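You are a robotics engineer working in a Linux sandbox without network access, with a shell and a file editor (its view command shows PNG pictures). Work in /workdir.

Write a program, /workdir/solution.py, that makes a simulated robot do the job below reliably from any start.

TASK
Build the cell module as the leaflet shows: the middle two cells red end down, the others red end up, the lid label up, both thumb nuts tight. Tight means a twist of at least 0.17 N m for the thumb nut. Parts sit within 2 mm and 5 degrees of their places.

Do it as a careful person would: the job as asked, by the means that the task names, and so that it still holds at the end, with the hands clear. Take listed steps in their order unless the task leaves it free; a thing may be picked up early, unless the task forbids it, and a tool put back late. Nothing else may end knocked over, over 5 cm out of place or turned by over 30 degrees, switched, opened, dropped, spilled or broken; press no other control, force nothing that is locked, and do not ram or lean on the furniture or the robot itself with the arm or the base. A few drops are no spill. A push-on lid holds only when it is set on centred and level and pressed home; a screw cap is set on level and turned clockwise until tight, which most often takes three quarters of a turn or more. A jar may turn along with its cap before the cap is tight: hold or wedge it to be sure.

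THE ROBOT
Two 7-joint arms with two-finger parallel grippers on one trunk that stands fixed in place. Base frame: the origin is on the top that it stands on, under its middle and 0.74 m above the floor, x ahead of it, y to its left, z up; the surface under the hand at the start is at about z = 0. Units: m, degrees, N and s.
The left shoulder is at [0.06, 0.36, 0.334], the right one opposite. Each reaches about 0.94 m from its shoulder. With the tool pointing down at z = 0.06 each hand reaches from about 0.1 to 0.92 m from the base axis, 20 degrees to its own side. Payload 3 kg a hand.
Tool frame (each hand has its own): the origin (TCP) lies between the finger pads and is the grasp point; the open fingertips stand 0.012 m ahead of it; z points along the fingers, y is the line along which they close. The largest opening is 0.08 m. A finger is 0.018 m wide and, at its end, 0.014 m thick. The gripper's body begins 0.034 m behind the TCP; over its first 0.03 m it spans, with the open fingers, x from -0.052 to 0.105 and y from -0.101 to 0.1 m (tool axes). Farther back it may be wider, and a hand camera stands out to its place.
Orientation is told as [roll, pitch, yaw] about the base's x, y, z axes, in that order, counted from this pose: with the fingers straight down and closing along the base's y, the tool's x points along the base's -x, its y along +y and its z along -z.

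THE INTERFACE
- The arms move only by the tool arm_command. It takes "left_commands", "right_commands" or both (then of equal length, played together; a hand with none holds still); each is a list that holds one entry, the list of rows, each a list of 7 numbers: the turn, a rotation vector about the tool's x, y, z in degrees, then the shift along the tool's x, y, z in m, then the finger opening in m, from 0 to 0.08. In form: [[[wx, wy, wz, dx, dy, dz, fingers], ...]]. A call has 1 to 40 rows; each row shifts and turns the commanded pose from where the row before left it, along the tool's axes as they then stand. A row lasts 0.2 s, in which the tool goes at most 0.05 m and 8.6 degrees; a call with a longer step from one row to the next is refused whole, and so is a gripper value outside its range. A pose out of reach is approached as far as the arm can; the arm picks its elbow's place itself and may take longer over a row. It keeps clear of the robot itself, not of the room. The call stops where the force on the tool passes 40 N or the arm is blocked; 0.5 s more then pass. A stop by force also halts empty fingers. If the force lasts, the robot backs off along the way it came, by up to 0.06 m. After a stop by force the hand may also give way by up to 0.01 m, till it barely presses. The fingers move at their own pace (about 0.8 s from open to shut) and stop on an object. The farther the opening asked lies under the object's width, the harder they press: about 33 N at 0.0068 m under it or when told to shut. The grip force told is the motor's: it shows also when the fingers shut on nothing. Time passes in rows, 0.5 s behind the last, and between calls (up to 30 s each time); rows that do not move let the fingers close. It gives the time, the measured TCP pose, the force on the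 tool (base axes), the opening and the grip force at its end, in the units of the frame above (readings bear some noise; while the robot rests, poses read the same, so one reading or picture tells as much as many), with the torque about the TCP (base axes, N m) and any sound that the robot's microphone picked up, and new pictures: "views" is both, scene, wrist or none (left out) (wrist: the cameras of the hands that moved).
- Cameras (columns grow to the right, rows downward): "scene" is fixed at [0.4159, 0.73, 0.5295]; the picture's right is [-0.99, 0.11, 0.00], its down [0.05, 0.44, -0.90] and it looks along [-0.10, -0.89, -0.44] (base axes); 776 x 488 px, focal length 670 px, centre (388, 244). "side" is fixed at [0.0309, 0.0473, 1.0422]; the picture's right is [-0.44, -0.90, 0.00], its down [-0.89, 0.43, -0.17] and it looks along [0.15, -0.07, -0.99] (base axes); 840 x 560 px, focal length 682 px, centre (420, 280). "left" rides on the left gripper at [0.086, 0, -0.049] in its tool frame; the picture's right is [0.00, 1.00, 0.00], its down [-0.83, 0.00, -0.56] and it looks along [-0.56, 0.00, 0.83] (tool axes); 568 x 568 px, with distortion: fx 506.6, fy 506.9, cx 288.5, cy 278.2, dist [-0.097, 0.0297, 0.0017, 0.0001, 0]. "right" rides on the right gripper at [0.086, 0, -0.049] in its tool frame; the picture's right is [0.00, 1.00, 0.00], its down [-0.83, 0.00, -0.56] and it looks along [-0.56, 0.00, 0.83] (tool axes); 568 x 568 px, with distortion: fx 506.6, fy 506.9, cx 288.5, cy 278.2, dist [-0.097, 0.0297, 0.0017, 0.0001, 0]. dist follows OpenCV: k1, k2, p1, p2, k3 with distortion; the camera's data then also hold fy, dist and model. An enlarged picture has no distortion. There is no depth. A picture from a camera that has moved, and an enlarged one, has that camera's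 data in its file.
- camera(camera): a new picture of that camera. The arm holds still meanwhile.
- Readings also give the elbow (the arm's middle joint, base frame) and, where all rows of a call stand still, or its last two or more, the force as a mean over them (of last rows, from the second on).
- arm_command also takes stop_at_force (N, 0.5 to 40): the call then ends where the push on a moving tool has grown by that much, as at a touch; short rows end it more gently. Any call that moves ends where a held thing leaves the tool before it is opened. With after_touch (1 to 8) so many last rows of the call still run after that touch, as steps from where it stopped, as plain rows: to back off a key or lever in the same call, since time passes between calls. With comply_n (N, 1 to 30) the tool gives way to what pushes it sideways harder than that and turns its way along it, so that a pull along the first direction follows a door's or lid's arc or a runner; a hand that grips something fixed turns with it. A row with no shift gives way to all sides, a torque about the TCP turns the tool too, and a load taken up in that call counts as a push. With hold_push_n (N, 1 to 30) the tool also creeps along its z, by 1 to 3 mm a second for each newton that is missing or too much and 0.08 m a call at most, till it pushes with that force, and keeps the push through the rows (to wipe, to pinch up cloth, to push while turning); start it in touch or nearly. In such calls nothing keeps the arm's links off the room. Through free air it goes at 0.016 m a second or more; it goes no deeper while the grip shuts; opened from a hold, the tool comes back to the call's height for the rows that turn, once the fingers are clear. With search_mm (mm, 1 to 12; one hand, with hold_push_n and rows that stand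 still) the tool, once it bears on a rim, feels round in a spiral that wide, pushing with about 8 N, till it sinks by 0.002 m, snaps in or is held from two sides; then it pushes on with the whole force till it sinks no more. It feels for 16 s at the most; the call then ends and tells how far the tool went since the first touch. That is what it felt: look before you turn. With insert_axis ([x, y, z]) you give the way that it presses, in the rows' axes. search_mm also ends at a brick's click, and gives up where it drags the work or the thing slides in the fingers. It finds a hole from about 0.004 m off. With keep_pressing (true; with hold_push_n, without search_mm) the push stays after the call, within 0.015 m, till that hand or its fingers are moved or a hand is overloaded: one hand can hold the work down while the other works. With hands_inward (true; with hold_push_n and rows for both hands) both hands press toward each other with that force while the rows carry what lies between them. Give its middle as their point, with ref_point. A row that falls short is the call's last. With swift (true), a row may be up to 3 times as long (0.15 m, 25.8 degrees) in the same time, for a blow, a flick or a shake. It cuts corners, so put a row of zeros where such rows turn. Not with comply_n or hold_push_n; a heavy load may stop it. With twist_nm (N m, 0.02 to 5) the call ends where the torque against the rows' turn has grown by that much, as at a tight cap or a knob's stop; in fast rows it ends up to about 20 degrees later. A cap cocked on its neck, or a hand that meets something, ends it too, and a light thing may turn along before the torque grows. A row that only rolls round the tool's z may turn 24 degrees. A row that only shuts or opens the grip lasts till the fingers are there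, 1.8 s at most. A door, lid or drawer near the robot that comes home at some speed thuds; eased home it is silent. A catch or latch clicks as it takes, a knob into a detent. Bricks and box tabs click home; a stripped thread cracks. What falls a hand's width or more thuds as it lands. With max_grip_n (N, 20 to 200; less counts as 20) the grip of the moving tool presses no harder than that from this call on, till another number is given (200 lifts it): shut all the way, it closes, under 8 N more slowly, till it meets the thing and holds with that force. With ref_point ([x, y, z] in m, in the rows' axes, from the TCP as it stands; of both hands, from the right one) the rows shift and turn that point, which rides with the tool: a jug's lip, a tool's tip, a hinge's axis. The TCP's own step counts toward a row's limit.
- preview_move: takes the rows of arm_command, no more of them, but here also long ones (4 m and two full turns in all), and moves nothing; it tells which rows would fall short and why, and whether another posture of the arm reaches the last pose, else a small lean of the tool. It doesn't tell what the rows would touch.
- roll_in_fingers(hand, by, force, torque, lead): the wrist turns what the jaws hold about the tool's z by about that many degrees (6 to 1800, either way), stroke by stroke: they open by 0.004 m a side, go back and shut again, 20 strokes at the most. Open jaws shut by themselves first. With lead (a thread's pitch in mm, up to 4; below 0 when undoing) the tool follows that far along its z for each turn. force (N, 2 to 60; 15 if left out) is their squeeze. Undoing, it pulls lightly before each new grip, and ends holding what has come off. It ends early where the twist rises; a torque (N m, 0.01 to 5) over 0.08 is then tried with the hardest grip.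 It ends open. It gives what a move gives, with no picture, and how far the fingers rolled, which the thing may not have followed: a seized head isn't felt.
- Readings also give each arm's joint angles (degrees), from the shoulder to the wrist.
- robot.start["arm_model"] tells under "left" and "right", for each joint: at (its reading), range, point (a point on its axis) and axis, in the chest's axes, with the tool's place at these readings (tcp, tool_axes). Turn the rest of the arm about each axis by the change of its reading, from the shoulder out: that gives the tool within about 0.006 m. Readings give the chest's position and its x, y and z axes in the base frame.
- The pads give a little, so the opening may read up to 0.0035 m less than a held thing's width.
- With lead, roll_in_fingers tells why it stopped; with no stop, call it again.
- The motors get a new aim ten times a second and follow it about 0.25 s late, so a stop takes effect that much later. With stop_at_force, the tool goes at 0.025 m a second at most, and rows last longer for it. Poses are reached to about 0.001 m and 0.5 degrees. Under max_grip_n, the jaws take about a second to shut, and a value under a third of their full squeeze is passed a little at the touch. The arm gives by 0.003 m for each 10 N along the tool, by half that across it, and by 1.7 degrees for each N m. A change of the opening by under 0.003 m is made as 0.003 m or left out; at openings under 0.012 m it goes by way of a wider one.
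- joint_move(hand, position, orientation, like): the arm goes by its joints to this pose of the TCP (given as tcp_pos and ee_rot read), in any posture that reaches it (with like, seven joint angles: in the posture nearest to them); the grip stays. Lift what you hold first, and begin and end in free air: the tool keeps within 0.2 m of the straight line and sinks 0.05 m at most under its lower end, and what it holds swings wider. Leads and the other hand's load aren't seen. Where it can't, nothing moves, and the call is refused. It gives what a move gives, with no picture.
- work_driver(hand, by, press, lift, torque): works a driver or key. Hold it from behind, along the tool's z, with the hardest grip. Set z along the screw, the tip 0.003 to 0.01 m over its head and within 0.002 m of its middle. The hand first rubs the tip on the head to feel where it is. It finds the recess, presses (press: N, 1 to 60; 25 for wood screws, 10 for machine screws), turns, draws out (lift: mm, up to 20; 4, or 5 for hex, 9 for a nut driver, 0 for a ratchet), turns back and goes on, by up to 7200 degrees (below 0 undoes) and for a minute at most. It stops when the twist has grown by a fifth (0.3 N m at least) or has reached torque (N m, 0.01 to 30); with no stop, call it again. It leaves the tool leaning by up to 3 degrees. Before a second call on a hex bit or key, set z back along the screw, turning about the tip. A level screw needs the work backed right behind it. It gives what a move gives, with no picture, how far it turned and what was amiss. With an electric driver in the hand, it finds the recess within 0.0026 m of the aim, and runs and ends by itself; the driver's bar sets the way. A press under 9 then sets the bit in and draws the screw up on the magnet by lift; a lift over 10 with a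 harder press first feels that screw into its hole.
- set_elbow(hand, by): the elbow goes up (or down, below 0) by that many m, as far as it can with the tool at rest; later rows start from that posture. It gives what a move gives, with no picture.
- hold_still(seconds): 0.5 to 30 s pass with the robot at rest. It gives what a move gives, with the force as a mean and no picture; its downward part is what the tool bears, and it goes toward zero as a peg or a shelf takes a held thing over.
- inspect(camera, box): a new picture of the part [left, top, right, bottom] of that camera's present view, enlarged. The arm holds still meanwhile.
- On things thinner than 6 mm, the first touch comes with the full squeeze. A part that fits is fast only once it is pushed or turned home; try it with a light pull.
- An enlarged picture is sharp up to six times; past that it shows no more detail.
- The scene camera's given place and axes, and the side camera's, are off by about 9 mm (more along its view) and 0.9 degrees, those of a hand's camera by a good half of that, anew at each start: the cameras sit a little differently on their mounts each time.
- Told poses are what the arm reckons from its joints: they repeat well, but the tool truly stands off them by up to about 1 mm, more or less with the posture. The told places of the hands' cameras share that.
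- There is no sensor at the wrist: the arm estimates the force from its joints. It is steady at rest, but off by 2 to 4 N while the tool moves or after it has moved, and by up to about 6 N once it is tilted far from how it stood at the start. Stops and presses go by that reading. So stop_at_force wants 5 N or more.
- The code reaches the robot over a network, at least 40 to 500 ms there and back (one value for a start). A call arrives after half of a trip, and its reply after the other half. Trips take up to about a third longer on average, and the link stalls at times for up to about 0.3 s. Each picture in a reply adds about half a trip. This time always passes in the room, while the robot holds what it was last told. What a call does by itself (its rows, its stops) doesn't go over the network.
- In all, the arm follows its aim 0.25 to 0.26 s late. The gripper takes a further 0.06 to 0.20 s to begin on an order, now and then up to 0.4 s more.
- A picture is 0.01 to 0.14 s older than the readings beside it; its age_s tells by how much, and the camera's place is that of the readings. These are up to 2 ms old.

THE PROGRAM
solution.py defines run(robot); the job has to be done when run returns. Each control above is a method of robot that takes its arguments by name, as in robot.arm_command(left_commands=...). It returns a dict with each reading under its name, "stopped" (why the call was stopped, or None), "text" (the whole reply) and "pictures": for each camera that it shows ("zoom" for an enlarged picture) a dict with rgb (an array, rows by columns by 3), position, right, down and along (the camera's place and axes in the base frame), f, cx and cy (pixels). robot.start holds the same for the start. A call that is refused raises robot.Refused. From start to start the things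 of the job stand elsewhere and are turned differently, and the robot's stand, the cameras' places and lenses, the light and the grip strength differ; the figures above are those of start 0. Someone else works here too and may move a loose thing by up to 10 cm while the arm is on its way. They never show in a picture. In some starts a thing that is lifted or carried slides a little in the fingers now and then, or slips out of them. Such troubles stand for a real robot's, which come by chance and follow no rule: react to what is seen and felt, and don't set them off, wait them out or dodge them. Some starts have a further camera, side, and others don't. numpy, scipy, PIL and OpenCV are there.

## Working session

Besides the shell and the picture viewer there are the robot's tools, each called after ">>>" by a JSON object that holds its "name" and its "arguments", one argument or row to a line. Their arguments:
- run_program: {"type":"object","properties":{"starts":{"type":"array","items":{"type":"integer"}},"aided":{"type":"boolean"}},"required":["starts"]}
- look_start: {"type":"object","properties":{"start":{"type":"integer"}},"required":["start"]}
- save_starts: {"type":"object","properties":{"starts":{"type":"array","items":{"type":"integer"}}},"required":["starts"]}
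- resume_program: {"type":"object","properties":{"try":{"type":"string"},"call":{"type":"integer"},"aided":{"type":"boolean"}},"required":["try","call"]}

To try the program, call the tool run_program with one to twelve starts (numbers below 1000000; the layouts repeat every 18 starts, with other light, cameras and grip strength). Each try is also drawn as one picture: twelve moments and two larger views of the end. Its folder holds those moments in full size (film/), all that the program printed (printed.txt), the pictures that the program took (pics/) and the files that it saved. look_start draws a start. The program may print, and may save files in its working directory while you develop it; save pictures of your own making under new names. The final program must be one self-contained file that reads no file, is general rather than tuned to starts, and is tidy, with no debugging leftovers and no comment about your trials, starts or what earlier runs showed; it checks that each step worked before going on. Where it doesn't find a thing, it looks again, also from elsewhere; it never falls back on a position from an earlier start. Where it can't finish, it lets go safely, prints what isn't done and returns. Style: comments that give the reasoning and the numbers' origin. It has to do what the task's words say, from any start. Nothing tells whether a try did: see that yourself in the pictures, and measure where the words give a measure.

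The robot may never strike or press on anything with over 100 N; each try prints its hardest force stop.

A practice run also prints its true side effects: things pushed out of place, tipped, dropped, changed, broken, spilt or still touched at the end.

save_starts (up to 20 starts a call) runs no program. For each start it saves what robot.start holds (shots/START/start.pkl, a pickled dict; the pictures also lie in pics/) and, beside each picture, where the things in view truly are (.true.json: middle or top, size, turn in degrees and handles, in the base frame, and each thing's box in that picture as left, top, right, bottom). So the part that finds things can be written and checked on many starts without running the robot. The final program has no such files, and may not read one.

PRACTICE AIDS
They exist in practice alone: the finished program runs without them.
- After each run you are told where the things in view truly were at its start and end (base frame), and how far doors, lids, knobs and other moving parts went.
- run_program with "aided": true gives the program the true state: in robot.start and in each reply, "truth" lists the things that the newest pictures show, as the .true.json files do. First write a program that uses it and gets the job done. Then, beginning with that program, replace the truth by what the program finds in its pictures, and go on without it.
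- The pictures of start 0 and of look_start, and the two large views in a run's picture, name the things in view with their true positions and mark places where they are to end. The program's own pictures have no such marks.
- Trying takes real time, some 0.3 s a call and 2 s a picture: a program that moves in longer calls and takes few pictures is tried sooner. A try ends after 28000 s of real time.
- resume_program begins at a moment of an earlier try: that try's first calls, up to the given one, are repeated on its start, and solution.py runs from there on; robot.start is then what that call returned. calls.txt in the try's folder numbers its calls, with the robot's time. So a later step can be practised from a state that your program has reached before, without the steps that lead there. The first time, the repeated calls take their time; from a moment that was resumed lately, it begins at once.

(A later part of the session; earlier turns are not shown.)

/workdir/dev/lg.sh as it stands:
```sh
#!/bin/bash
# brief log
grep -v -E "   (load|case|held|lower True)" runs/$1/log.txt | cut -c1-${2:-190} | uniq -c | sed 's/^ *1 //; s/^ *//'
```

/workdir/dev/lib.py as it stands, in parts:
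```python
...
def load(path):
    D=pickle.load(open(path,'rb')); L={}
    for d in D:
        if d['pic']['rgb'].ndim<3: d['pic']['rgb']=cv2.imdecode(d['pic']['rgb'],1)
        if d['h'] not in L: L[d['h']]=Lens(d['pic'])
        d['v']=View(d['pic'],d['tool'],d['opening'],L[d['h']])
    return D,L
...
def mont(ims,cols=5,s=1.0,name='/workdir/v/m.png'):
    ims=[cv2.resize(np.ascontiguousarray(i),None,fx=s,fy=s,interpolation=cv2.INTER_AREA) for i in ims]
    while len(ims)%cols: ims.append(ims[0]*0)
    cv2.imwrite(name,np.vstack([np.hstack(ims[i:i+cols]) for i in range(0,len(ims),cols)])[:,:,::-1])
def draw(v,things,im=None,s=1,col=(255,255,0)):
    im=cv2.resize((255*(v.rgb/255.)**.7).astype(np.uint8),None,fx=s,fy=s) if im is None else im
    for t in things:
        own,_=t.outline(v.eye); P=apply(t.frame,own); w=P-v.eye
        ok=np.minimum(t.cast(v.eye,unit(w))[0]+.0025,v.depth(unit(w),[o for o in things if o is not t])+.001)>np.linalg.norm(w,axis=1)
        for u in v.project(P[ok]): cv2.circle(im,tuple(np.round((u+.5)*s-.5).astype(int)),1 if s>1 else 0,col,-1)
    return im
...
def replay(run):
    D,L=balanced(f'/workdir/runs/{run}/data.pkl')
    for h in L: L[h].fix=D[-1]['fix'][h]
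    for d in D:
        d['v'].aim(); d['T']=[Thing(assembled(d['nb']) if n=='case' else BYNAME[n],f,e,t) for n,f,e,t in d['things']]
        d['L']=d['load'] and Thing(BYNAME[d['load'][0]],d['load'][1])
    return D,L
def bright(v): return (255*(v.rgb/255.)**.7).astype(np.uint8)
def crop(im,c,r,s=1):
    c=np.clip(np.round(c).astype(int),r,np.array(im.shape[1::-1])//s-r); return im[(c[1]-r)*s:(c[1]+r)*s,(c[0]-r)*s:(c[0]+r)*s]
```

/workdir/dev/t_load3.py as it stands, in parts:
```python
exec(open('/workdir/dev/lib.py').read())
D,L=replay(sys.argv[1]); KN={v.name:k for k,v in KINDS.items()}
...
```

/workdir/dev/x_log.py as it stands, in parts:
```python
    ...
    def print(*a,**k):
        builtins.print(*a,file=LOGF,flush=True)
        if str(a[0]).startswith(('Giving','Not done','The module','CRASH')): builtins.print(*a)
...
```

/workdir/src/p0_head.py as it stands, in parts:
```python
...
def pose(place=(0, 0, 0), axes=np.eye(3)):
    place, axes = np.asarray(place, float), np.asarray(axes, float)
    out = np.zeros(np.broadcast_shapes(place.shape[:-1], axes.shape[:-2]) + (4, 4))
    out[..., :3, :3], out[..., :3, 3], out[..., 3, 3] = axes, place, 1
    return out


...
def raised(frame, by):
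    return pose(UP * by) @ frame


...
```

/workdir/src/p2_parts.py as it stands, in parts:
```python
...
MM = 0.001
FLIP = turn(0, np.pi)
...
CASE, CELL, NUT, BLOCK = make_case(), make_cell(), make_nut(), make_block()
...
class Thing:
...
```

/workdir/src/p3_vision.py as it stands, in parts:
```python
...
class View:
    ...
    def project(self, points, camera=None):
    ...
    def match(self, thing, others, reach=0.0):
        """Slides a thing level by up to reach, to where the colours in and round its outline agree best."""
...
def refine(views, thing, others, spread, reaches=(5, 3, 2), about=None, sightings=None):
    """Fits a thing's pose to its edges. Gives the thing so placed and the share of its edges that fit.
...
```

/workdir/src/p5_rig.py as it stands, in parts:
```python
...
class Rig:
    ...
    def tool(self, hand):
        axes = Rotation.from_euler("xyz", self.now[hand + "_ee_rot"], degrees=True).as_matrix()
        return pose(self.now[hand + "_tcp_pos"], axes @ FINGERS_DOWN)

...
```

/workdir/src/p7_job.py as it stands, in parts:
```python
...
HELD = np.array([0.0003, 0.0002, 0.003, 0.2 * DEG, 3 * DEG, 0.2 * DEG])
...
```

>>> {"name": "run_program", "arguments": {
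  "starts": [3,7,12,15,0,1,17,9],
  "aided": true
}}

```text
start 3: the program ran to its end; ended at 1436 s after 693 calls; force stops 0; side effects: none; picture: runs/013_start3/film.png
truly, at the start (base frame, m): cell case middle [0.285, -0.055, 0.051], turned -91.0 degrees; battery cell middle [0.101, 0.123, 0.035], turned 79.0 degrees; battery cell middle [0.308, 0.225, 0.041], turned -97.0 degrees; battery cell middle [0.364, 0.269, 0.041], turned -97.0 degrees; battery cell middle [0.302, 0.176, 0.041], turned -97.0 degrees; battery cell middle [0.358, 0.219, 0.041], turned -97.0 degrees; battery cell middle [0.437, 0.116, 0.035], turned 167.0 degrees; contact plate middle [0.21, -0.252, 0.004], turned 65.0 degrees; module lid middle [0.358, -0.243, 0.006], turned 76.0 degrees; thumb nut middle [0.279, 0.093, 0.007], turned -135.0 degrees; thumb nut middle [0.429, 0.012, 0.007], turned 61.0 degrees; leaflet middle [0.59, -0.085, 0.133], turned -89.0 degrees; cell block middle [0.333, 0.222, 0.012], turned -97.0 degrees
truly, at the end (base frame, m): cell case middle [0.343, -0.088, 0.051], turned -163.0 degrees; battery cell middle [0.371, -0.092, 0.039], turned -159.0 degrees; battery cell middle [0.363, -0.069, 0.039], turned 153.0 degrees; battery cell middle [0.347, -0.1, 0.039], turned 176.0 degrees; battery cell middle [0.339, -0.076, 0.039], turned 145.0 degrees; battery cell middle [0.315, -0.084, 0.039], turned 116.0 degrees; battery cell middle [0.322, -0.107, 0.039], turned -40.0 degrees; contact plate middle [0.342, -0.089, 0.078], turned 18.0 degrees; module lid middle [0.343, -0.088, 0.088], turned 17.0 degrees; thumb nut middle [0.296, -0.103, 0.1], turned -50.0 degrees; thumb nut middle [0.379, -0.068, 0.102], turned 165.0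 degrees
Giving up: no nut was found.
Not done: nut 2.

start 7: the program ran to its end; ended at 991 s after 555 calls; force stops 0; side effects: none; picture: runs/013_start7/film.png
truly, at the start (base frame, m): cell case middle [0.185, -0.081, 0.051], turned -38.0 degrees; battery cell middle [0.098, 0.019, 0.035], turned -82.0 degrees; battery cell middle [0.287, 0.032, 0.041], turned -89.0 degrees; battery cell middle [0.336, 0.083, 0.041], turned -89.0 degrees; battery cell middle [0.288, -0.018, 0.041], turned -89.0 degrees; battery cell middle [0.337, 0.033, 0.041], turned -89.0 degrees; battery cell middle [0.331, -0.087, 0.035], turned -69.0 degrees; contact plate middle [0.163, -0.219, 0.004], turned -23.0 degrees; module lid middle [0.227, -0.378, 0.006], turned 105.0 degrees; thumb nut middle [0.281, -0.092, 0.007], turned 82.0 degrees; thumb nut middle [0.343, -0.152, 0.007], turned 108.0 degrees; leaflet middle [0.559, -0.225, 0.133], turned -83.0 degrees; cell block middle [0.312, 0.033, 0.012], turned -89.0 degrees
truly, at the end (base frame, m): cell case middle [0.25, -0.073, 0.051], turned -123.0 degrees; battery cell middle [0.274, -0.059, 0.039], turned 170.0 degrees; battery cell middle [0.226, -0.087, 0.039], turned -122.0 degrees; battery cell middle [0.24, -0.066, 0.039], turned -77.0 degrees; battery cell middle [0.261, -0.08, 0.039], turned 178.0 degrees; battery cell middle [0.247, -0.101, 0.039], turned 162.0 degrees; battery cell middle [0.254, -0.045, 0.039], turned -178.0 degrees; contact plate middle [0.251, -0.074, 0.078], turned -123.0 degrees; module lid middle [0.25, -0.074, 0.088], turned 57.0 degrees; thumb nut middle [0.287, -0.093, 0.007], turned 87.0 degrees; thumb nut middle [0.223, -0.114, 0.1], turned -167.0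 degrees
Giving up: nut 1 failed again and again.
Not done: nut 1, nut 2.

start 12: the program ran to its end; ended at 802 s after 453 calls; force stops 0; side effects: none; picture: runs/013_start12/film.png
truly, at the start (base frame, m): cell case middle [0.1, 0.119, 0.051], turned 11.0 degrees; battery cell middle [0.119, 0.26, 0.035], turned 8.0 degrees; battery cell middle [0.243, 0.172, 0.041], turned -88.0 degrees; battery cell middle [0.291, 0.224, 0.041], turned -88.0 degrees; battery cell middle [0.245, 0.122, 0.041], turned -88.0 degrees; battery cell middle [0.293, 0.174, 0.041], turned -88.0 degrees; battery cell middle [0.401, 0.112, 0.035], turned -79.0 degrees; contact plate middle [0.183, -0.183, 0.004], turned -93.0 degrees; module lid middle [0.326, -0.216, 0.006], turned -103.0 degrees; thumb nut middle [0.268, 0.066, 0.007], turned 179.0 degrees; thumb nut middle [0.394, 0.023, 0.007], turned -71.0 degrees; leaflet middle [0.546, -0.013, 0.133], turned -86.0 degrees; cell block middle [0.268, 0.173, 0.012], turned -88.0 degrees
truly, at the end (base frame, m): cell case middle [0.1, 0.119, 0.051], turned 11.0 degrees; battery cell middle [0.119, 0.26, 0.035], turned 8.0 degrees; battery cell middle [0.243, 0.172, 0.041], turned -88.0 degrees; battery cell middle [0.291, 0.224, 0.041], turned -65.0 degrees; battery cell middle [0.102, 0.107, 0.039], turned -89.0 degrees; battery cell middle [0.293, 0.174, 0.041], turned -88.0 degrees; battery cell middle [0.401, 0.112, 0.035], turned -79.0 degrees; contact plate middle [0.183, -0.183, 0.004], turned -93.0 degrees; module lid middle [0.326, -0.216, 0.006], turned -103.0 degrees; thumb nut middle [0.268, 0.066, 0.007], turned 179.0 degrees; thumb nut middle [0.394, 0.023, 0.007], turned -71.0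 degrees
Giving up: cell 1 failed again and again.
Not done: cell 1, cell 2, cell 3, cell 4, cell 5, cell 6, the plate, the lid, nut 1, nut 2.

start 15: the program ran to its end; ended at 486 s after 225 calls; force stops 0; side effects: none; picture: runs/013_start15/film.png
truly, at the start (base frame, m): cell case middle [0.121, 0.099, 0.051], turned 83.0 degrees; battery cell middle [0.26, 0.306, 0.01], turned -166.0 degrees; battery cell middle [0.262, 0.18, 0.041], turned -91.0 degrees; battery cell middle [0.313, 0.229, 0.041], turned -91.0 degrees; battery cell middle [0.261, 0.13, 0.041], turned -91.0 degrees; battery cell middle [0.312, 0.179, 0.041], turned -91.0 degrees; battery cell middle [0.402, 0.049, 0.035], turned 111.0 degrees; contact plate middle [0.262, -0.034, 0.004], turned -80.0 degrees; module lid middle [0.26, -0.19, 0.006], turned -121.0 degrees; thumb nut middle [0.319, 0.071, 0.007], turned 78.0 degrees; thumb nut middle [0.347, -0.103, 0.007], turned -49.0 degrees; leaflet middle [0.542, 0.061, 0.133], turned -89.0 degrees; cell block middle [0.287, 0.18, 0.012], turned -91.0 degrees
truly, at the end (base frame, m): cell case middle [0.121, 0.099, 0.051], turned 83.0 degrees; battery cell middle [0.26, 0.306, 0.01], turned -166.0 degrees; battery cell middle [0.13, 0.073, 0.039], turned -39.0 degrees; battery cell middle [0.108, 0.101, 0.039], turned -144.0 degrees; battery cell middle [0.133, 0.098, 0.039], turned -87.0 degrees; battery cell middle [0.106, 0.076, 0.039], turned -38.0 degrees; battery cell middle [0.136, 0.122, 0.039], turned 162.0 degrees; contact plate middle [0.262, -0.034, 0.004], turned -80.0 degrees; module lid middle [0.26, -0.19, 0.006], turned -121.0 degrees; thumb nut middle [0.319, 0.071, 0.007], turned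 78.0 degrees; thumb nut middle [0.347, -0.103, 0.007], turned -49.0 degrees
Giving up: no hand can take a part for cell 6.
Not done: cell 6, the plate, the lid, nut 1, nut 2.

start 0: the program ran to its end; ended at 1075 s after 592 calls; force stops 0; side effects: none; picture: runs/013_start0/film.png
truly, at the start (base frame, m): cell case middle [0.132, -0.04, 0.051], turned 8.0 degrees; battery cell middle [0.066, 0.198, 0.035], turned 142.0 degrees; battery cell middle [0.206, 0.134, 0.041], turned -79.0 degrees; battery cell middle [0.245, 0.192, 0.041], turned -79.0 degrees; battery cell middle [0.215, 0.084, 0.041], turned -79.0 degrees; battery cell middle [0.255, 0.143, 0.041], turned -79.0 degrees; battery cell middle [0.256, -0.024, 0.035], turned 134.0 degrees; contact plate middle [0.136, -0.18, 0.004], turned -8.0 degrees; module lid middle [0.259, -0.279, 0.006], turned -173.0 degrees; thumb nut middle [0.301, -0.192, 0.007], turned -126.0 degrees; thumb nut middle [0.328, -0.05, 0.007], turned -87.0 degrees; leaflet middle [0.546, -0.005, 0.133], turned -99.0 degrees; cell block middle [0.23, 0.138, 0.012], turned -79.0 degrees
truly, at the end (base frame, m): cell case middle [0.18, -0.19, 0.051], turned -91.0 degrees; battery cell middle [0.192, -0.214, 0.039], turned 99.0 degrees; battery cell middle [0.167, -0.215, 0.039], turned 116.0 degrees; battery cell middle [0.192, -0.19, 0.039], turned -152.0 degrees; battery cell middle [0.167, -0.189, 0.039], turned -155.0 degrees; battery cell middle [0.193, -0.164, 0.039], turned 146.0 degrees; battery cell middle [0.167, -0.164, 0.039], turned -92.0 degrees; contact plate middle [0.179, -0.189, 0.078], turned -91.0 degrees; module lid middle [0.179, -0.19, 0.088], turned 89.0 degrees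; thumb nut middle [0.18, -0.141, 0.1], turned 93.0 degrees; thumb nut middle [0.328, -0.05, 0.007], turned -87.0 degrees
Giving up: no hand has room to turn nut 1.
Not done: nut 1, nut 2.

start 1: the program ran to its end; ended at 879 s after 549 calls; force stops 1, the hardest at 40 N; side effects: none; picture: runs/013_start1/film.png
truly, at the start (base frame, m): cell case middle [0.233, 0.019, 0.051], turned 60.0 degrees; battery cell middle [0.179, 0.401, 0.035], turned 109.0 degrees; battery cell middle [0.149, 0.227, 0.041], turned -91.0 degrees; battery cell middle [0.201, 0.276, 0.041], turned -91.0 degrees; battery cell middle [0.148, 0.177, 0.041], turned -91.0 degrees; battery cell middle [0.199, 0.226, 0.041], turned -91.0 degrees; battery cell middle [0.318, 0.165, 0.035], turned 133.0 degrees; contact plate middle [0.127, -0.189, 0.004], turned 92.0 degrees; module lid middle [0.266, -0.123, 0.006], turned -72.0 degrees; thumb nut middle [0.357, 0.102, 0.007], turned 99.0 degrees; thumb nut middle [0.391, 0.018, 0.007], turned 173.0 degrees; leaflet middle [0.558, 0.021, 0.133], turned -95.0 degrees
truly, at the end (base frame, m): cell case middle [0.363, -0.107, 0.051], turned -4.0 degrees; battery cell middle [0.389, -0.096, 0.039], turned 89.0 degrees; battery cell middle [0.388, -0.121, 0.039], turned 144.0 degrees; battery cell middle [0.363, -0.12, 0.039], turned 160.0 degrees; battery cell middle [0.364, -0.095, 0.039], turned -141.0 degrees; battery cell middle [0.339, -0.093, 0.039], turned 130.0 degrees; battery cell middle [0.337, -0.118, 0.039], turned 71.0 degrees; contact plate middle [0.364, -0.108, 0.078], turned -4.0 degrees; module lid middle [0.364, -0.107, 0.088], turned -4.0 degrees; thumb nut middle [0.314, -0.104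, 0.1], turned 160.0 degrees; thumb nut middle [0.391, 0.018, 0.007], turned 173.0 degrees
Giving up: nut 1 failed again and again.
Not done: nut 1, nut 2.

start 17: the program ran to its end; ended at 283 s after 155 calls; force stops 0; side effects: none; picture: runs/013_start17/film.png
truly, at the start (base frame, m): cell case middle [0.336, -0.642, 0.051], turned -104.0 degrees; battery cell middle [0.116, -0.155, 0.035], turned 87.0 degrees; battery cell middle [0.28, -0.251, 0.041], turned -85.0 degrees; battery cell middle [0.325, -0.197, 0.041], turned -85.0 degrees; battery cell middle [0.284, -0.3, 0.041], turned -85.0 degrees; battery cell middle [0.329, -0.246, 0.041], turned -85.0 degrees; battery cell middle [0.3, -0.368, 0.035], turned 51.0 degrees; contact plate middle [0.174, -0.452, 0.004], turned 111.0 degrees; module lid middle [0.096, -0.634, 0.006], turned 96.0 degrees; thumb nut middle [0.299, -0.424, 0.007], turned -159.0 degrees; thumb nut middle [0.302, -0.506, 0.007], turned -94.0 degrees; leaflet middle [0.524, -0.526, 0.133], turned -94.0 degrees; cell block middle [0.304, -0.248, 0.012], turned -85.0 degrees
truly, at the end (base frame, m): cell case middle [0.336, -0.641, 0.051], turned -104.0 degrees; battery cell middle [0.116, -0.155, 0.035], turned 87.0 degrees; battery cell middle [0.28, -0.251, 0.041], turned -85.0 degrees; battery cell middle [0.324, -0.638, 0.039], turned 127.0 degrees; battery cell middle [0.349, -0.645, 0.039], turned -160.0 degrees; battery cell middle [0.329, -0.246, 0.041], turned -85.0 degrees; battery cell middle [0.3, -0.368, 0.035], turned 50.0 degrees; contact plate middle [0.174, -0.452, 0.004], turned 111.0 degrees; module lid middle [0.096, -0.634, 0.006], turned 96.0 degrees; thumb nut middle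 [0.299, -0.424, 0.007], turned -159.0 degrees; thumb nut middle [0.302, -0.506, 0.007], turned -94.0 degrees
Giving up: cell 3 failed again and again.
Not done: cell 3, cell 4, cell 5, cell 6, the plate, the lid, nut 1, nut 2.

start 9: the program ran to its end; ended at 1066 s after 572 calls; force stops 0; side effects: none; picture: runs/013_start9/film.png
truly, at the start (base frame, m): cell case middle [0.128, 0.085, 0.051], turned -72.0 degrees; battery cell middle [0.193, 0.19, 0.035], turned 10.0 degrees; battery cell middle [0.299, 0.169, 0.041], turned -96.0 degrees; battery cell middle [0.354, 0.213, 0.041], turned -96.0 degrees; battery cell middle [0.294, 0.119, 0.041], turned -96.0 degrees; battery cell middle [0.349, 0.164, 0.041], turned -96.0 degrees; battery cell middle [0.279, -0.033, 0.035], turned -176.0 degrees; contact plate middle [0.266, -0.186, 0.004], turned 101.0 degrees; module lid middle [0.384, -0.2, 0.006], turned -140.0 degrees; thumb nut middle [0.283, 0.015, 0.007], turned -69.0 degrees; thumb nut middle [0.4, -0.059, 0.007], turned 92.0 degrees; leaflet middle [0.596, -0.021, 0.133], turned -99.0 degrees; cell block middle [0.324, 0.166, 0.012], turned -96.0 degrees
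truly, at the end (base frame, m): cell case middle [0.283, -0.034, 0.051], turned 166.0 degrees; battery cell middle [0.256, -0.041, 0.039], turned 177.0 degrees; battery cell middle [0.304, -0.053, 0.039], turned 40.0 degrees; battery cell middle [0.286, -0.022, 0.039], turned 115.0 degrees; battery cell middle [0.28, -0.047, 0.039], turned 160.0 degrees; battery cell middle [0.262, -0.017, 0.039], turned 86.0 degrees; battery cell middle [0.31, -0.028, 0.039], turned 110.0 degrees; contact plate middle [0.283, -0.035, 0.078], turned 166.0 degrees; module lid middle [0.283, -0.034, 0.088], turned -14.0 degrees; thumb nut middle [0.24, -0.083, 0.007], turned -89.0 degrees; thumb nut middle [0.235, -0.023, 0.1], turned 112.0 degrees
Giving up: nut 1 failed again and again.
Not done: nut 1, nut 2.
```

```bash
cd /workdir; grep -A60 -m1 TIGHTEN runs/013_start3/log.txt | grep -v -E "load|lower" | cut -c1-120 | sed 's/  */ /g' | awk '/stroke/{printf "%s |", $0; next} {print}' | head -34
```

```text
[586|87] TIGHTEN nut 1 case 89.4
[600|89] case (286.8,-53.8) 89.4 err(0.8,0.2,0.6) tilt 0 dyaw 0.4
[608|89] stroke 270/270 sum 270 z 111.0 Fz 2.7 Tz -0.09 -0.07 |[615|89] wound twist -0.03 lag 0.2 base -0.13
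[619|89] stroke 270/270 sum 540 z 110.7 Fz 0.9 Tz -0.10 -0.02 |[625|89] wound twist 0.01 lag -0.6 base -0.13
[630|89] stroke 270/270 sum 810 z 110.3 Fz -0.2 Tz -0.04 -0.05 |[636|89] wound twist 0.01 lag -0.0 base -0.10
[641|89] stroke 270/270 sum 1080 z 109.5 Fz 0.7 Tz -0.15 -0.02 |[647|89] wound twist -0.03 lag -0.1 base -0.14
[651|89] stroke 270/270 sum 1350 z 109.6 Fz 4.0 Tz 0.01 -0.22 |[657|89] wound twist 0.00 lag -0.2 base -0.21
[661|89] stroke 180/180 sum 1620 z 109.1 Fz 0.1 Tz -0.28 +0.01 |[666|89] wound twist -0.03 lag -0.1 base -0.24
[670|89] stroke 60/60 sum 1800 z 109.1 Fz 8.3 Tz -0.19 +0.13 |[675|89] wound twist 0.01 lag 0.0 base -0.07
[679|89] stroke 60/60 sum 1860 z 109.1 Fz 11.7 Tz -0.11 +0.15 |[684|89] wound twist -0.03 lag 0.0 base 0.07
[688|89] stroke 60/60 sum 1920 z 109.4 Fz 12.6 Tz -0.13 -0.02 |[692|89] wound twist -0.04 lag 0.0 base -0.11
[696|89] stroke 60/60 sum 1980 z 109.2 Fz 9.1 Tz -0.08 -0.11 |[701|89] wound twist 0.01 lag 0.1 base -0.20
[705|89] stroke 60/60 sum 2040 z 109.1 Fz 12.9 Tz -0.18 -0.05 |[709|89] wound twist -0.02 lag 0.0 base -0.21
[713|89] stroke 60/60 sum 2100 z 108.8 Fz 11.1 Tz 0.03 -0.11 |[718|89] wound twist -0.02 lag 0.0 base -0.06
[722|89] stroke 60/60 sum 2160 z 107.5 Fz 6.2 Tz -0.08 +0.16 |[727|89] wound twist 0.21 lag 0.2 base -0.13
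[730|89] stroke 60/60 sum 2220 z 106.7 Fz 6.0 Tz -0.23 +0.41 |[735|89] wound twist 0.15 lag 0.1 base 0.03
[739|89] stroke 60/60 sum 2280 z 106.6 Fz 7.0 Tz -0.05 +0.16 |[743|89] wound twist 0.26 lag 0.2 base -0.15
[747|89] stroke 60/60 sum 2340 z 106.5 Fz 5.3 Tz -0.11 +0.23 |[752|89] wound twist 0.12 lag 0.0 base 0.00
[756|89] stroke 60/60 sum 2400 z 106.8 Fz 8.1 Tz -0.23 +0.29 |[761|89] wound twist 0.21 lag 0.1 base -0.15
[766|91] case (333.6,-84.7) 21.3 err(0.6,0.3,0.1) tilt 0 dyaw 0.3
[766|91] sits nut 1 True [0.62 0.87 0.08] #51
[766|92] PICK nut (428.7,11.9,-0.2) left yaw 15 lean 0 q[-41, 12, -2, -136, 1, 148, -14] hold (0.0,0.0,13.5) #52
[784|92] held w 0.0236 43.4
 ['stopped in row 6 (left hand): the held thing left the tool; the commanded pose is now the measured one']
nut 2: a move was stopped: stopped in row 6 (left hand): the held thing left the tool; the commanded pose is now the mea
[793|93] PICK nut (428.7,11.1,-0.0) left yaw 15 lean 0 q[-41, 12, -2, -136, 1, 148, -14] hold (0.0,0.0,13.5) #54
[809|93] held w 0.0236 42.9
[815|96] case (334.5,-84.9) 21.5 err(1.5,0.1,-0.2) tilt 0 dyaw 0.5
 ["stopped in row 2 (left hand): the force on the tool changed by as much as was asked; the commanded pose now 
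[823|98] case (334.2,-85.9) 22.0 err(-8.8,-4.9,-0.2) tilt 0 dyaw -0.0
[832|98] stroke 270/270 sum 0 z 115.0 Fz 4.2 Tz -0.03 -0.02 |[839|98] case (342.1,-88.4) 17.7 err(-0.9,-0.4,-0.3) tilt 0 dyaw 0.7
[844|100] case (341.8,-87.5) 17.5 err(-1.2,0.5,-0.7) tilt 0 dyaw 0.5
[848|101] case (341.7,-87.4) 17.5 err(-1.3,0.6,-0.7) tilt 0 dyaw 0.5
[848|101] sits nut 2 False [0.29 0.54 3.31] #59
```

```bash
cd /workdir && for s in 7 1 9 0; do echo == $s; grep -A90 -m1 TIGHTEN runs/013_start$s/log.txt | grep -v -E "load|lower" | cut -c1-110 | sed 's/  */ /g' | awk '/stroke/{printf "%s %s z%s F%s T%s%s |", $3,$5,$7,$9,$11,$12; next} /wound/{print $4,$6,$8; next} {print}' | sed -n '7,24p'; done
```

```text
== 7
270/270 1350 z108.9 F2.4 T-0.23-0.11 |-0.06 0.0 -0.28
180/180 1620 z109.0 F-0.3 T-0.10-0.03 |-0.05 -0.1 -0.08
60/60 1800 z108.9 F6.7 T0.03+0.02 |-0.03 -0.1 0.08
60/60 1860 z108.9 F10.7 T-0.05-0.14 |-0.13 0.3 -0.06
60/60 1920 z108.0 F9.0 T-0.07-0.22 |-0.03 0.0 -0.26
60/60 1980 z108.2 F9.7 T0.03-0.22 |0.01 0.0 -0.20
60/60 2040 z108.3 F11.3 T-0.10-0.11 |-0.01 0.0 -0.20
60/60 2100 z107.7 F10.5 T-0.03+0.08 |-0.02 0.0 0.07
60/60 2160 z107.0 F6.8 T-0.17+0.27 |0.22 0.1 -0.12
60/60 2220 z107.2 F11.4 T0.00-0.01 |0.14 0.0 -0.15
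60/60 2280 z107.4 F9.4 T-0.07-0.04 |0.08 0.1 -0.19
 ['stopped in row 3 (left hand): the held thing left the tool; the commanded pose is now the measured one
36/60 2340 z106.6 F3.2 T-0.37+0.34 |0.07 -0.1 -0.10
nut 1: nut 1 is not between the fingers; trying again
[731|114] TIGHTEN nut 1 case 140.9
nut 1: the case is not where it was; trying again
[747|120] TIGHTEN nut 1 case 126.1
[756|123] case (216.9,-86.0) 125.8 err(1.9,-1.0,0.1) tilt 0 dyaw -0.2
== 1
270/270 1350 z110.0 F4.1 T0.01+0.04 |0.05 -0.5 0.00
180/180 1620 z109.6 F1.3 T-0.08+0.02 |-0.03 0.0 -0.03
60/60 1800 z108.3 F9.9 T-0.18+0.05 |-0.04 -0.1 -0.09
60/60 1860 z108.3 F12.2 T-0.06+0.11 |0.05 0.1 0.00
60/60 1920 z108.9 F13.7 T-0.08+0.05 |0.07 -0.1 -0.10
60/60 1980 z107.8 F12.9 T-0.06-0.04 |-0.03 -0.1 -0.07
60/60 2040 z108.5 F12.6 T-0.02-0.02 |-0.02 -0.1 -0.02
60/60 2100 z107.5 F9.8 T-0.07-0.06 |0.02 0.0 -0.15
60/60 2160 z107.4 F10.5 T0.03+0.04 |0.04 0.1 0.03
60/60 2220 z106.8 F9.0 T-0.05+0.02 |0.03 0.0 -0.06
60/60 2280 z106.0 F7.3 T-0.08+0.14 |0.10 0.1 -0.04
60/60 2340 z106.4 F8.3 T0.11-0.13 |0.07 0.0 -0.09
60/60 2400 z106.2 F8.0 T0.06+0.04 |0.17 0.0 -0.07
60/60 2460 z106.3 F8.9 T-0.02+0.02 |0.11 0.0 -0.11
60/60 2520 z106.0 F6.6 T-0.05+0.17 |-0.02 0.0 0.14
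60/60 2580 z106.1 F6.2 T-0.02+0.05 |0.04 0.0 -0.01
60/60 2640 z106.0 F7.8 T-0.02+0.18 |0.12 0.1 0.04
60/60 2700 z105.9 F10.9 T0.03+0.06 |0.23 0.0 -0.14
== 9
270/270 1350 z109.0 F0.0 T0.10-0.05 |-0.01 -0.1 0.06
180/180 1620 z109.6 F1.2 T-0.06+0.18 |0.07 -0.1 0.05
60/60 1800 z109.5 F12.6 T-0.02+0.06 |-0.03 -0.1 0.07
60/60 1860 z109.1 F14.4 T0.12-0.18 |0.03 -0.1 -0.09
60/60 1920 z108.8 F10.3 T-0.09+0.08 |-0.02 0.0 0.01
60/60 1980 z109.2 F12.6 T-0.15+0.03 |0.01 0.0 -0.13
60/60 2040 z108.9 F11.8 T0.04-0.07 |-0.03 -0.1 0.00
60/60 2100 z108.5 F11.3 T-0.04+0.22 |0.06 0.1 0.12
60/60 2160 z108.4 F12.2 T-0.02+0.11 |0.19 0.1 -0.10
60/60 2220 z106.5 F6.7 T-0.02+0.27 |0.24 0.1 0.01
60/60 2280 z106.6 F4.2 T-0.05+0.30 |0.22 0.1 0.03
nut 1: the case is not where it was; trying again
[818|109] TIGHTEN nut 1 case 77.5
[826|111] case (156.2,87.2) 77.3 err(0.2,-0.8,0.2) tilt 0 dyaw 0.3
60/60 2340 z108.1 F6.4 T0.15-0.04 |0.18 0.1 -0.07
60/60 2400 z108.1 F6.5 T-0.06+0.25 |0.26 0.0 -0.07
60/60 2460 z108.2 F10.0 T0.02+0.27 |0.20 0.0 0.09
60/60 2520 z107.5 F5.4 T0.08+0.09 |0.19 0.0 -0.02
== 0
50/50 225 z111.7 F-0.5 T-0.03-0.05 |0.04 -0.5 -0.12
50/50 275 z112.0 F1.4 T-0.21+0.18 |0.08 -0.4 -0.11
50/50 325 z111.7 F1.4 T0.01-0.07 |0.04 -0.5 -0.10
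50/50 375 z112.2 F-0.3 T0.10-0.23 |0.03 -0.5 -0.16
50/50 425 z112.1 F-0.4 T-0.04+0.01 |0.07 -0.2 -0.10
50/50 475 z112.3 F-0.6 T-0.12+0.07 |-0.01 -0.6 -0.04
50/50 525 z112.6 F0.0 T-0.06-0.01 |0.01 -0.5 -0.08
50/50 575 z112.6 F-1.8 T-0.05+0.04 |-0.03 -0.3 0.02
50/50 625 z112.3 F0.9 T0.10-0.02 |0.13 0.0 -0.05
50/50 675 z112.7 F-0.4 T-0.16+0.09 |0.02 -0.1 -0.09
50/50 725 z112.5 F0.8 T0.02-0.11 |-0.09 -0.2 0.00
50/50 775 z112.8 F0.7 T-0.17+0.13 |0.05 -0.1 -0.09
50/50 825 z113.1 F-0.5 T-0.13-0.15 |-0.09 -0.5 -0.19
50/50 875 z113.7 F-0.3 T-0.22+0.25 |-0.06 -0.1 0.09
50/50 925 z113.3 F0.4 T-0.21+0.14 |0.11 -0.5 -0.18
50/50 975 z113.5 F-0.7 T-0.08+0.00 |-0.04 -0.5 -0.04
50/50 1025 z113.2 F-0.7 T0.05-0.10 |0.04 -0.2 -0.09
50/50 1075 z113.8 F-0.2 T-0.10-0.05 |-0.02 0.0 -0.13
```

```bash
cd /workdir && grep -E " 7(0[0-9]|1[0-4])\.[0-9]" runs/013_start3/calls.txt | cut -c1-170; grep -E " 7(0[0-9]|1[0-4])\.[0-9]" runs/013_start3/calls.txt | wc -l; head -3 runs/013_start3/calls.txt | cut -c1-200; cat > /tmp/rel.py <<'EOF'
import pickle,numpy as np
for s in (3,7,0,1,9):
    D=pickle.load(open(f'/workdir/runs/013_start{s}/data.pkl','rb')); out=[]
    for i,d in enumerate(D):
        T=d['truth'] or []; c=[t for t in T if t['name']=='cell case']; n=[t for t in T if t['name']=='thumb nut' and t['centre'][2]>.09]
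        if c and n: out.append('#%d c%d '%(i,c[0]['yaw'])+','.join('%d@%.0f'%((c[0]['yaw']-x['yaw'])%360,x['centre'][2]*1e3) for x in n))
    print(s,' | '.join(out[:9]))
EOF
python3 /tmp/rel.py
```

```text
320 700.8 s arm_command
321 702.1 s arm_command
322 703.2 s arm_command
323 704.8 s arm_command
324 706.5 s arm_command
325 707.6 s arm_command
326 709.1 s arm_command
327 710.7 s arm_command
328 711.8 s arm_command
329 713.2 s arm_command
10
1 2.2 s arm_command
2 4.1 s arm_command
3 6.9 s joint_move
3 #48 c-91 181@131 | #49 c-91 90@105 | #50 c-91 90@105 | #51 c-159 247@100 | #52 c-159 247@100 | #53 c-159 247@100 | #54 c-159 247@100 | #55 c-159 247@100,126@129 | #56 c-158 248@100,126@129
7 #49 c-38 343@132 | #50 c-39 253@105 | #51 c-39 253@105 | #52 c-54 39@100 | #53 c-54 39@100 | #54 c-54 39@100 | #55 c-118 43@100 | #56 c-118 43@100 | #57 c-118 43@100
0 #43 c8 111@132 | #44 c8 186@106 | #45 c8 186@106 | #46 c14 168@101 | #47 c14 168@101 | #48 c14 168@101 | #49 c14 168@101 | #50 c14 168@101 | #51 c-91 176@100
1 #43 c60 111@131 | #44 c60 20@105 | #45 c60 20@105 | #46 c-61 196@100 | #47 c-61 196@100 | #48 c-61 196@100 | #49 c-61 196@100 | #50 c-61 196@100 | #51 c-62 196@100
9 #50 c-72 342@131 | #51 c-72 251@105 | #52 c-72 251@105 | #53 c-103 51@100 | #54 c-103 51@100 | #55 c-103 51@100 | #56 c-165 53@100 | #57 c-165 53@100 | #58 c-165 53@100
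```

```bash
cd /workdir && cp solution.py bak/sol_013.py && cat > solution.py <<'EOF'
import numpy as np
def run(robot):
    H='left'
    def cmd(rows,**k): return robot.arm_command(left_commands=[rows],**k)
    def row(a=0,z=0,o=0): return [0,0,a,0,0,z,o]
    def tr():
        robot.hold_still(seconds=.5); T=robot.camera(camera=H)['truth']
        c=[t for t in T if t['name']=='cell case'][0]; n=[t for t in T if t['name']=='thumb nut' and t['centre'][2]>.09][0]
        return c['yaw'],(c['yaw']-n['yaw']-181+180)%360-180
    print(tr())
    def stroke(a,press):
        cmd([row()]); z0=0
        if press: r=cmd([row(z=press/2)]*2); z0=r[H+'_tcp_pos'][2]; f0=r[H+'_ft_force'][2]
        else: r=cmd([row()]); z0=r[H+'_tcp_pos'][2]; f0=r[H+'_ft_force'][2]
        t0=r[H+'_torque'][2]; n=int(np.ceil(a/20))
        r=cmd([row(a/n)]*n); z1=r[H+'_tcp_pos'][2]; f1=r[H+'_ft_force'][2]; t1=r[H+'_torque'][2]; y1=r[H+'_ee_rot'][2]
        r=cmd([row(z=-press,o=.031)]) if press else cmd([row(o=.031)]); t2=r[H+'_torque'][2]
        cmd([row(-a/n,o=.031)]*n)
        print('a%d p%.0f z %.1f %.1f F %.0f %.0f T %.2f %.2f %.2f'%(a,press*1e3,z0*1e3,z1*1e3,f0,f1,t0,t1,t2),tr())
    stroke(70,0)
    for _ in range(7): stroke(10,0)
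    for p in (.002,.004,.006,.008):
        for _ in range(3): stroke(12,p)
EOF
```

```text
(no output)
```

>>> {"name": "resume_program", "arguments": {
  "try": "013_start3",
  "call": 326,
  "aided": true
}}

```text
start 3: the program ran to its end; ended at 880 s after 142 calls; force stops 0; side effects: none; picture: runs/014_start3/film.png
truly, at the start (base frame, m): cell case middle [0.285, -0.055, 0.051], turned -91.0 degrees; battery cell middle [0.101, 0.123, 0.035], turned 79.0 degrees; battery cell middle [0.308, 0.225, 0.041], turned -97.0 degrees; battery cell middle [0.364, 0.269, 0.041], turned -97.0 degrees; battery cell middle [0.302, 0.176, 0.041], turned -97.0 degrees; battery cell middle [0.358, 0.219, 0.041], turned -97.0 degrees; battery cell middle [0.437, 0.116, 0.035], turned 167.0 degrees; contact plate middle [0.21, -0.252, 0.004], turned 65.0 degrees; module lid middle [0.358, -0.243, 0.006], turned 76.0 degrees; thumb nut middle [0.279, 0.093, 0.007], turned -135.0 degrees; thumb nut middle [0.429, 0.012, 0.007], turned 61.0 degrees; leaflet middle [0.59, -0.085, 0.133], turned -89.0 degrees; cell block middle [0.333, 0.222, 0.012], turned -97.0 degrees
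truly, at the end (base frame, m): cell case middle [0.299, -0.056, 0.051], turned -104.0 degrees; battery cell middle [0.317, -0.034, 0.039], turned -101.0 degrees; battery cell middle [0.293, -0.028, 0.039], turned -148.0 degrees; battery cell middle [0.311, -0.058, 0.039], turned -126.0 degrees; battery cell middle [0.286, -0.053, 0.039], turned -157.0 degrees; battery cell middle [0.28, -0.077, 0.039], turned 175.0 degrees; battery cell middle [0.304, -0.083, 0.039], turned 18.0 degrees; contact plate middle [0.299, -0.056, 0.078], turned 76.0 degrees; module lid middle [0.299, -0.055, 0.088], turned 76.0 degrees; thumb nut middle [0.287, -0.103, 0.1], turned 20.0 degrees; thumb nut middle [0.429, 0.012, 0.007], turned 61.0 degrees; leaflet middle [0.59, -0.085, 0.133], turned -89.0 degrees; cell block middle [0.333, 0.222, 0.012], turned -97.0 degrees
(-90.0, -60.0)
a70 p0 z 109.2 108.8 F -0 1 T 0.05 -0.09 -0.14 (-90.0, 10.0)
a10 p0 z 108.9 108.9 F -0 -0 T -0.15 -0.18 -0.17 (-90.0, 20.0)
a10 p0 z 108.7 108.6 F 1 0 T -0.13 -0.18 -0.18 (-90.0, 30.0)
a10 p0 z 108.7 108.6 F 1 -1 T -0.07 0.10 0.04 (-90.0, 40.0)
a10 p0 z 108.9 108.9 F 1 2 T 0.05 0.10 -0.02 (-90.0, 45.0)
a10 p0 z 108.7 108.7 F -1 -0 T -0.14 -0.21 -0.24 (-91.0, 46.0)
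a10 p0 z 109.1 109.1 F 3 2 T -0.23 -0.18 -0.34 (-92.0, 51.0)
a10 p0 z 108.9 108.8 F -2 0 T -0.19 -0.03 -0.17 (-99.0, 52.0)
a12 p2 z 108.5 108.5 F 3 4 T -0.13 -0.07 -0.24 (-103.0, 53.0)
a12 p2 z 108.9 108.5 F 5 4 T -0.27 -0.02 -0.14 (-103.0, 54.0)
a12 p2 z 109.1 108.8 F 5 4 T -0.16 0.04 -0.10 (-104.0, 53.0)
a12 p4 z 109.0 108.0 F 10 5 T -0.23 -0.05 -0.24 (-104.0, 53.0)
a12 p4 z 108.9 107.8 F 7 8 T -0.22 -0.16 -0.24 (-104.0, 54.0)
a12 p4 z 109.0 108.1 F 10 7 T -0.20 0.00 -0.18 (-104.0, 54.0)
a12 p6 z 108.8 107.4 F 14 10 T -0.36 -0.03 -0.25 (-104.0, 54.0)
a12 p6 z 109.4 107.8 F 13 10 T -0.14 -0.02 -0.26 (-104.0, 54.0)
a12 p6 z 108.9 107.4 F 11 10 T -0.22 -0.14 -0.23 (-104.0, 54.0)
a12 p8 z 109.0 106.8 F 19 14 T -0.18 0.00 -0.15 (-104.0, 54.0)
a12 p8 z 109.1 106.7 F 20 14 T -0.24 -0.02 -0.16 (-104.0, 54.0)
a12 p8 z 108.9 106.8 F 19 14 T -0.15 0.00 -0.12 (-104.0, 55.0)
```

```bash
cd /workdir && grep -A22 "809|93" runs/013_start3/log.txt | cut -c1-150 | head -16; for s in 12 17 15; do echo == $s; dev/lg.sh 013_start$s 170 | sed -n '1,16p'; done
```

```text
[809|93]   held w 0.0236 42.9
[815|95]   load (0.0,0.0,13.5) tilt 0.0 sup 0.33  err(-0.3,-0.1,2.6) tilt 0 #55
[815|96]   case (334.5,-84.9) 21.5  err(1.5,0.1,-0.2) tilt 0 dyaw 0.5
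      ["stopped in row 2 (left hand): the force on the tool changed by as much as was asked; the commanded pose now 
[821|96]   lower False dz 2.6 [-1.1, 0.2, 0.7]
[823|96]   load (-1.5,-0.1,15.9) tilt -5.9 sup 0.34  err(0.5,0.2,0.3) tilt 5 #56
[823|98]   case (334.2,-85.9) 22.0  err(-8.8,-4.9,-0.2) tilt 0 dyaw -0.0
[829|98]   lower True dz -0.7 [-0.9, -0.6, -0.4]
[832|98]   stroke 270/270 sum 0 z 115.0 Fz 4.2 Tz -0.03 -0.02
[839|98]   case (342.1,-88.4) 17.7  err(-0.9,-0.4,-0.3) tilt 0 dyaw 0.7
[844|100]   case (341.8,-87.5) 17.5  err(-1.2,0.5,-0.7) tilt 0 dyaw 0.5
[848|101]   case (341.7,-87.4) 17.5  err(-1.3,0.6,-0.7) tilt 0 dyaw 0.5
[848|101]   sits nut 2 False [0.29 0.54 3.31] #59
nut 2: the part is not in its seat; trying again
nut 2: no free way was found; trying again
      path right 4
== 12
2       path left 4
3       path right 4
[142|50] survey ['right', 'left'] block(268,174) case(100,118) cellD(246,122) cellD(292,223) cellU(118,260) cellU(243,173) cellU(293,175) cellU(401,112) lid(326,-217) nut
[142|51] PICK cellD (245.8,122.2,41.0) right yaw 60 lean 0 q[61, 7, 8, -133, -2, 140, 55] hold (0.0,0.0,28.0) #18
[221|58]   sits cell 1 False [0.26 0.74 2.59] #20
cell 1: the part is not in its seat; trying again
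[223|59] PICK cellD (292.0,224.6,40.9) right yaw -135 lean 0 q[64, 23, 5, -109, -3, 132, -110] hold (0.0,0.0,28.0) #21
["stopped in row 3 (right hand): the force on the tool changed by as much as was asked; the commanded pose now
[249|61]   lower False dz 48.5 [-0.2, -0.5, -0.2]
["stopped in row 3 (right hand): the force on the tool changed by as much as was asked; the commanded pose now
[258|63]   lower False dz 48.3 [0.5, -0.4, -0.1]
["stopped in row 3 (right hand): the force on the tool changed by as much as was asked; the commanded pose now
[266|64]   lower False dz 47.9 [0.6, 1.1, 0.9]
["stopped in row 3 (right hand): the force on the tool changed by as much as was asked; the commanded pose now
[274|65]   lower False dz 48.3 [1.0, 1.7, 0.4]
["stopped in row 3 (right hand): the force on the tool changed by as much as was asked; the commanded pose now
== 17
[104|35] survey ['right'] block(305,-247) case(336,-642) cellD(284,-300) cellD(326,-196) cellU(115,-154) cellU(279,-250) cellU(300,-367) cellU(329,-246) lid(96,-634) nut(
[104|36] PICK cellD (284.3,-299.7,41.0) right yaw 60 lean 20 q[-32, -70, 71, -170, 48, 103, -32] hold (-9.6,0.0,26.3) #14
[162|41]   sits cell 1 True [0.62 0.9  0.37] #16
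[162|41] PICK cellD (325.8,-195.4,41.0) right yaw 135 lean 0 q[-26, -57, 69, -165, 61, 117, -101] hold (-0.0,0.0,28.0) #17
[204|44]   sits cell 2 True [0.86 0.73 0.73] #19
[204|44] PICK cellU (300.8,-367.7,35.0) right yaw -165 lean 10 q[-33, -17, 20, -159, -158, 210, -2] hold (-4.9,-0.0,27.6) #20
3       right a move was refused: it found no way there; nothing moved [-46, -20, 30, -161, -150, 212, -12] [-45, -5, -5, -148, 11, 136, 91]
cell 3: no free way was found; trying again
3       right a move was refused: it found no way there; nothing moved [-46, -20, 30, -161, -150, 212, -13] [-44, -9, -3, -155, -18, 150, -62]
cell 3: no free way was found; trying again
3       right a move was refused: it found no way there; nothing moved [-46, -20, 30, -161, -150, 212, -13] [-52, -7, 7, -150, -14, 140, -20]
cell 3: no free way was found; trying again
3       right a move was refused: it found no way there; nothing moved [-46, -20, 30, -161, -150, 212, -13] [-38, -5, -8, -147, -11, 135, 7]
cell 3: no free way was found; trying again
3       right a move was refused: it found no way there; nothing moved [-46, -20, 30, -161, -150, 212, -13] [-60, -7, 10, -151, 18, 141, 115]
cell 3: no free way was found; trying again
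== 15
path left 4
path right 4
[134|55] survey ['right', 'left'] block(287,179) case(121,99) cellD(261,130) cellD(313,230) cellL(260,306) cellU(262,179) cellU(311,179) cellU(401,49) lid(261,-191) nut(3
[134|56] PICK cellD (261.1,129.5,41.0) right yaw 60 lean 0 q[72, 9, -4, -131, 1, 140, 52] hold (0.0,0.0,28.0) #18
[227|64]   sits cell 1 True [0.66 0.92 0.8 ] #20
[227|65] PICK cellD (313.0,230.1,41.0) right yaw -135 lean 0 q[66, 25, 1, -106, 0, 131, -113] hold (0.0,0.0,28.0) #21
[292|72]   sits cell 2 True [0.88 0.84 0.85] #23
[292|73] PICK cellU (261.3,180.3,41.0) right yaw -150 lean 0 q[68, 16, 2, -121, -1, 136, -95] hold (0.0,0.0,28.0) #24
[356|75]   sits cell 3 True [0.88 0.89 0.2 ] #26
[356|76] PICK cellU (311.7,179.2,41.1) right yaw -120 lean 0 q[68, 18, -3, -117, 1, 135, -131] hold (0.0,0.0,28.0) #27
right a move was refused: it found no way there; nothing moved [-7, -3, 48, -123, -18, 103, -46] [-17, 25, 99, -146, -37, 136, -137]
[421|78]   sits cell 4 True [0.78 0.76 0.41] #29
[421|78] PICK cellU (400.7,49.2,35.0) right yaw 30 lean 0 q[57, 9, -7, -130, 2, 139, 64] hold (0.0,0.0,28.0) #30
[477|82]   sits cell 5 True [0.85 0.96 0.57] #32
Giving up: no hand can take a part for cell 6.
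Not done: cell 6, the plate, the lid, nut 1, nut 2.
```

```bash
cd /workdir && cp bak/sol_013.py solution.py && cat > /tmp/n.py <<'EOF'
exec(open('/workdir/dev/lib.py').read())
ims=[]
D,L=replay('013_start3')
for i in (48,55,56):
    d=D[i]; v=d['v']; F=v.tool@pose((0,0,.0135),FLIP); s=3
    im=draw(v,[Thing(NUT.held,F)],s=s,col=(0,255,255))
    ims.append(crop(im,v.project(F[:3,3]+(0,0,.007)),80,s))
    print(i,[ (z,np.round([refine([v],Thing(NUT.held,raised(F,-z*MM)),[],HELD*(1,1,.1,1,.03,1),(3,2))[1],v.match(Thing(NUT,raised(F,-z*MM)),[]).score],2).tolist()) for z in range(5)])
ims.append(cv2.resize(bright(D[57]['v']),(480,480)))
D,L=replay('013_start12')
ims.append(cv2.resize(draw(D[20]['v'],D[20]['T']),(480,480)))
D,L=replay('013_start15')
ims.append(cv2.resize(draw(D[30]['v'],D[30]['T']),(480,480)))
mont(ims,3,.9)
EOF
rm -f v/m.png; python3 /tmp/n.py
```

```text
48 [(0, [0.56, 0.88]), (1, [0.18, 0.9]), (2, [0.08, 0.72]), (3, [0.08, 0.53]), (4, [0.03, 0.39])]
55 [(0, [0.08, 0.81]), (1, [0.18, 0.85]), (2, [0.36, 0.87]), (3, [0.28, 0.8]), (4, [0.05, 0.56])]
56 [(0, [0.13, 0.77]), (1, [0.21, 0.9]), (2, [0.23, 0.91]), (3, [0.15, 0.7]), (4, [0.15, 0.5])]
```

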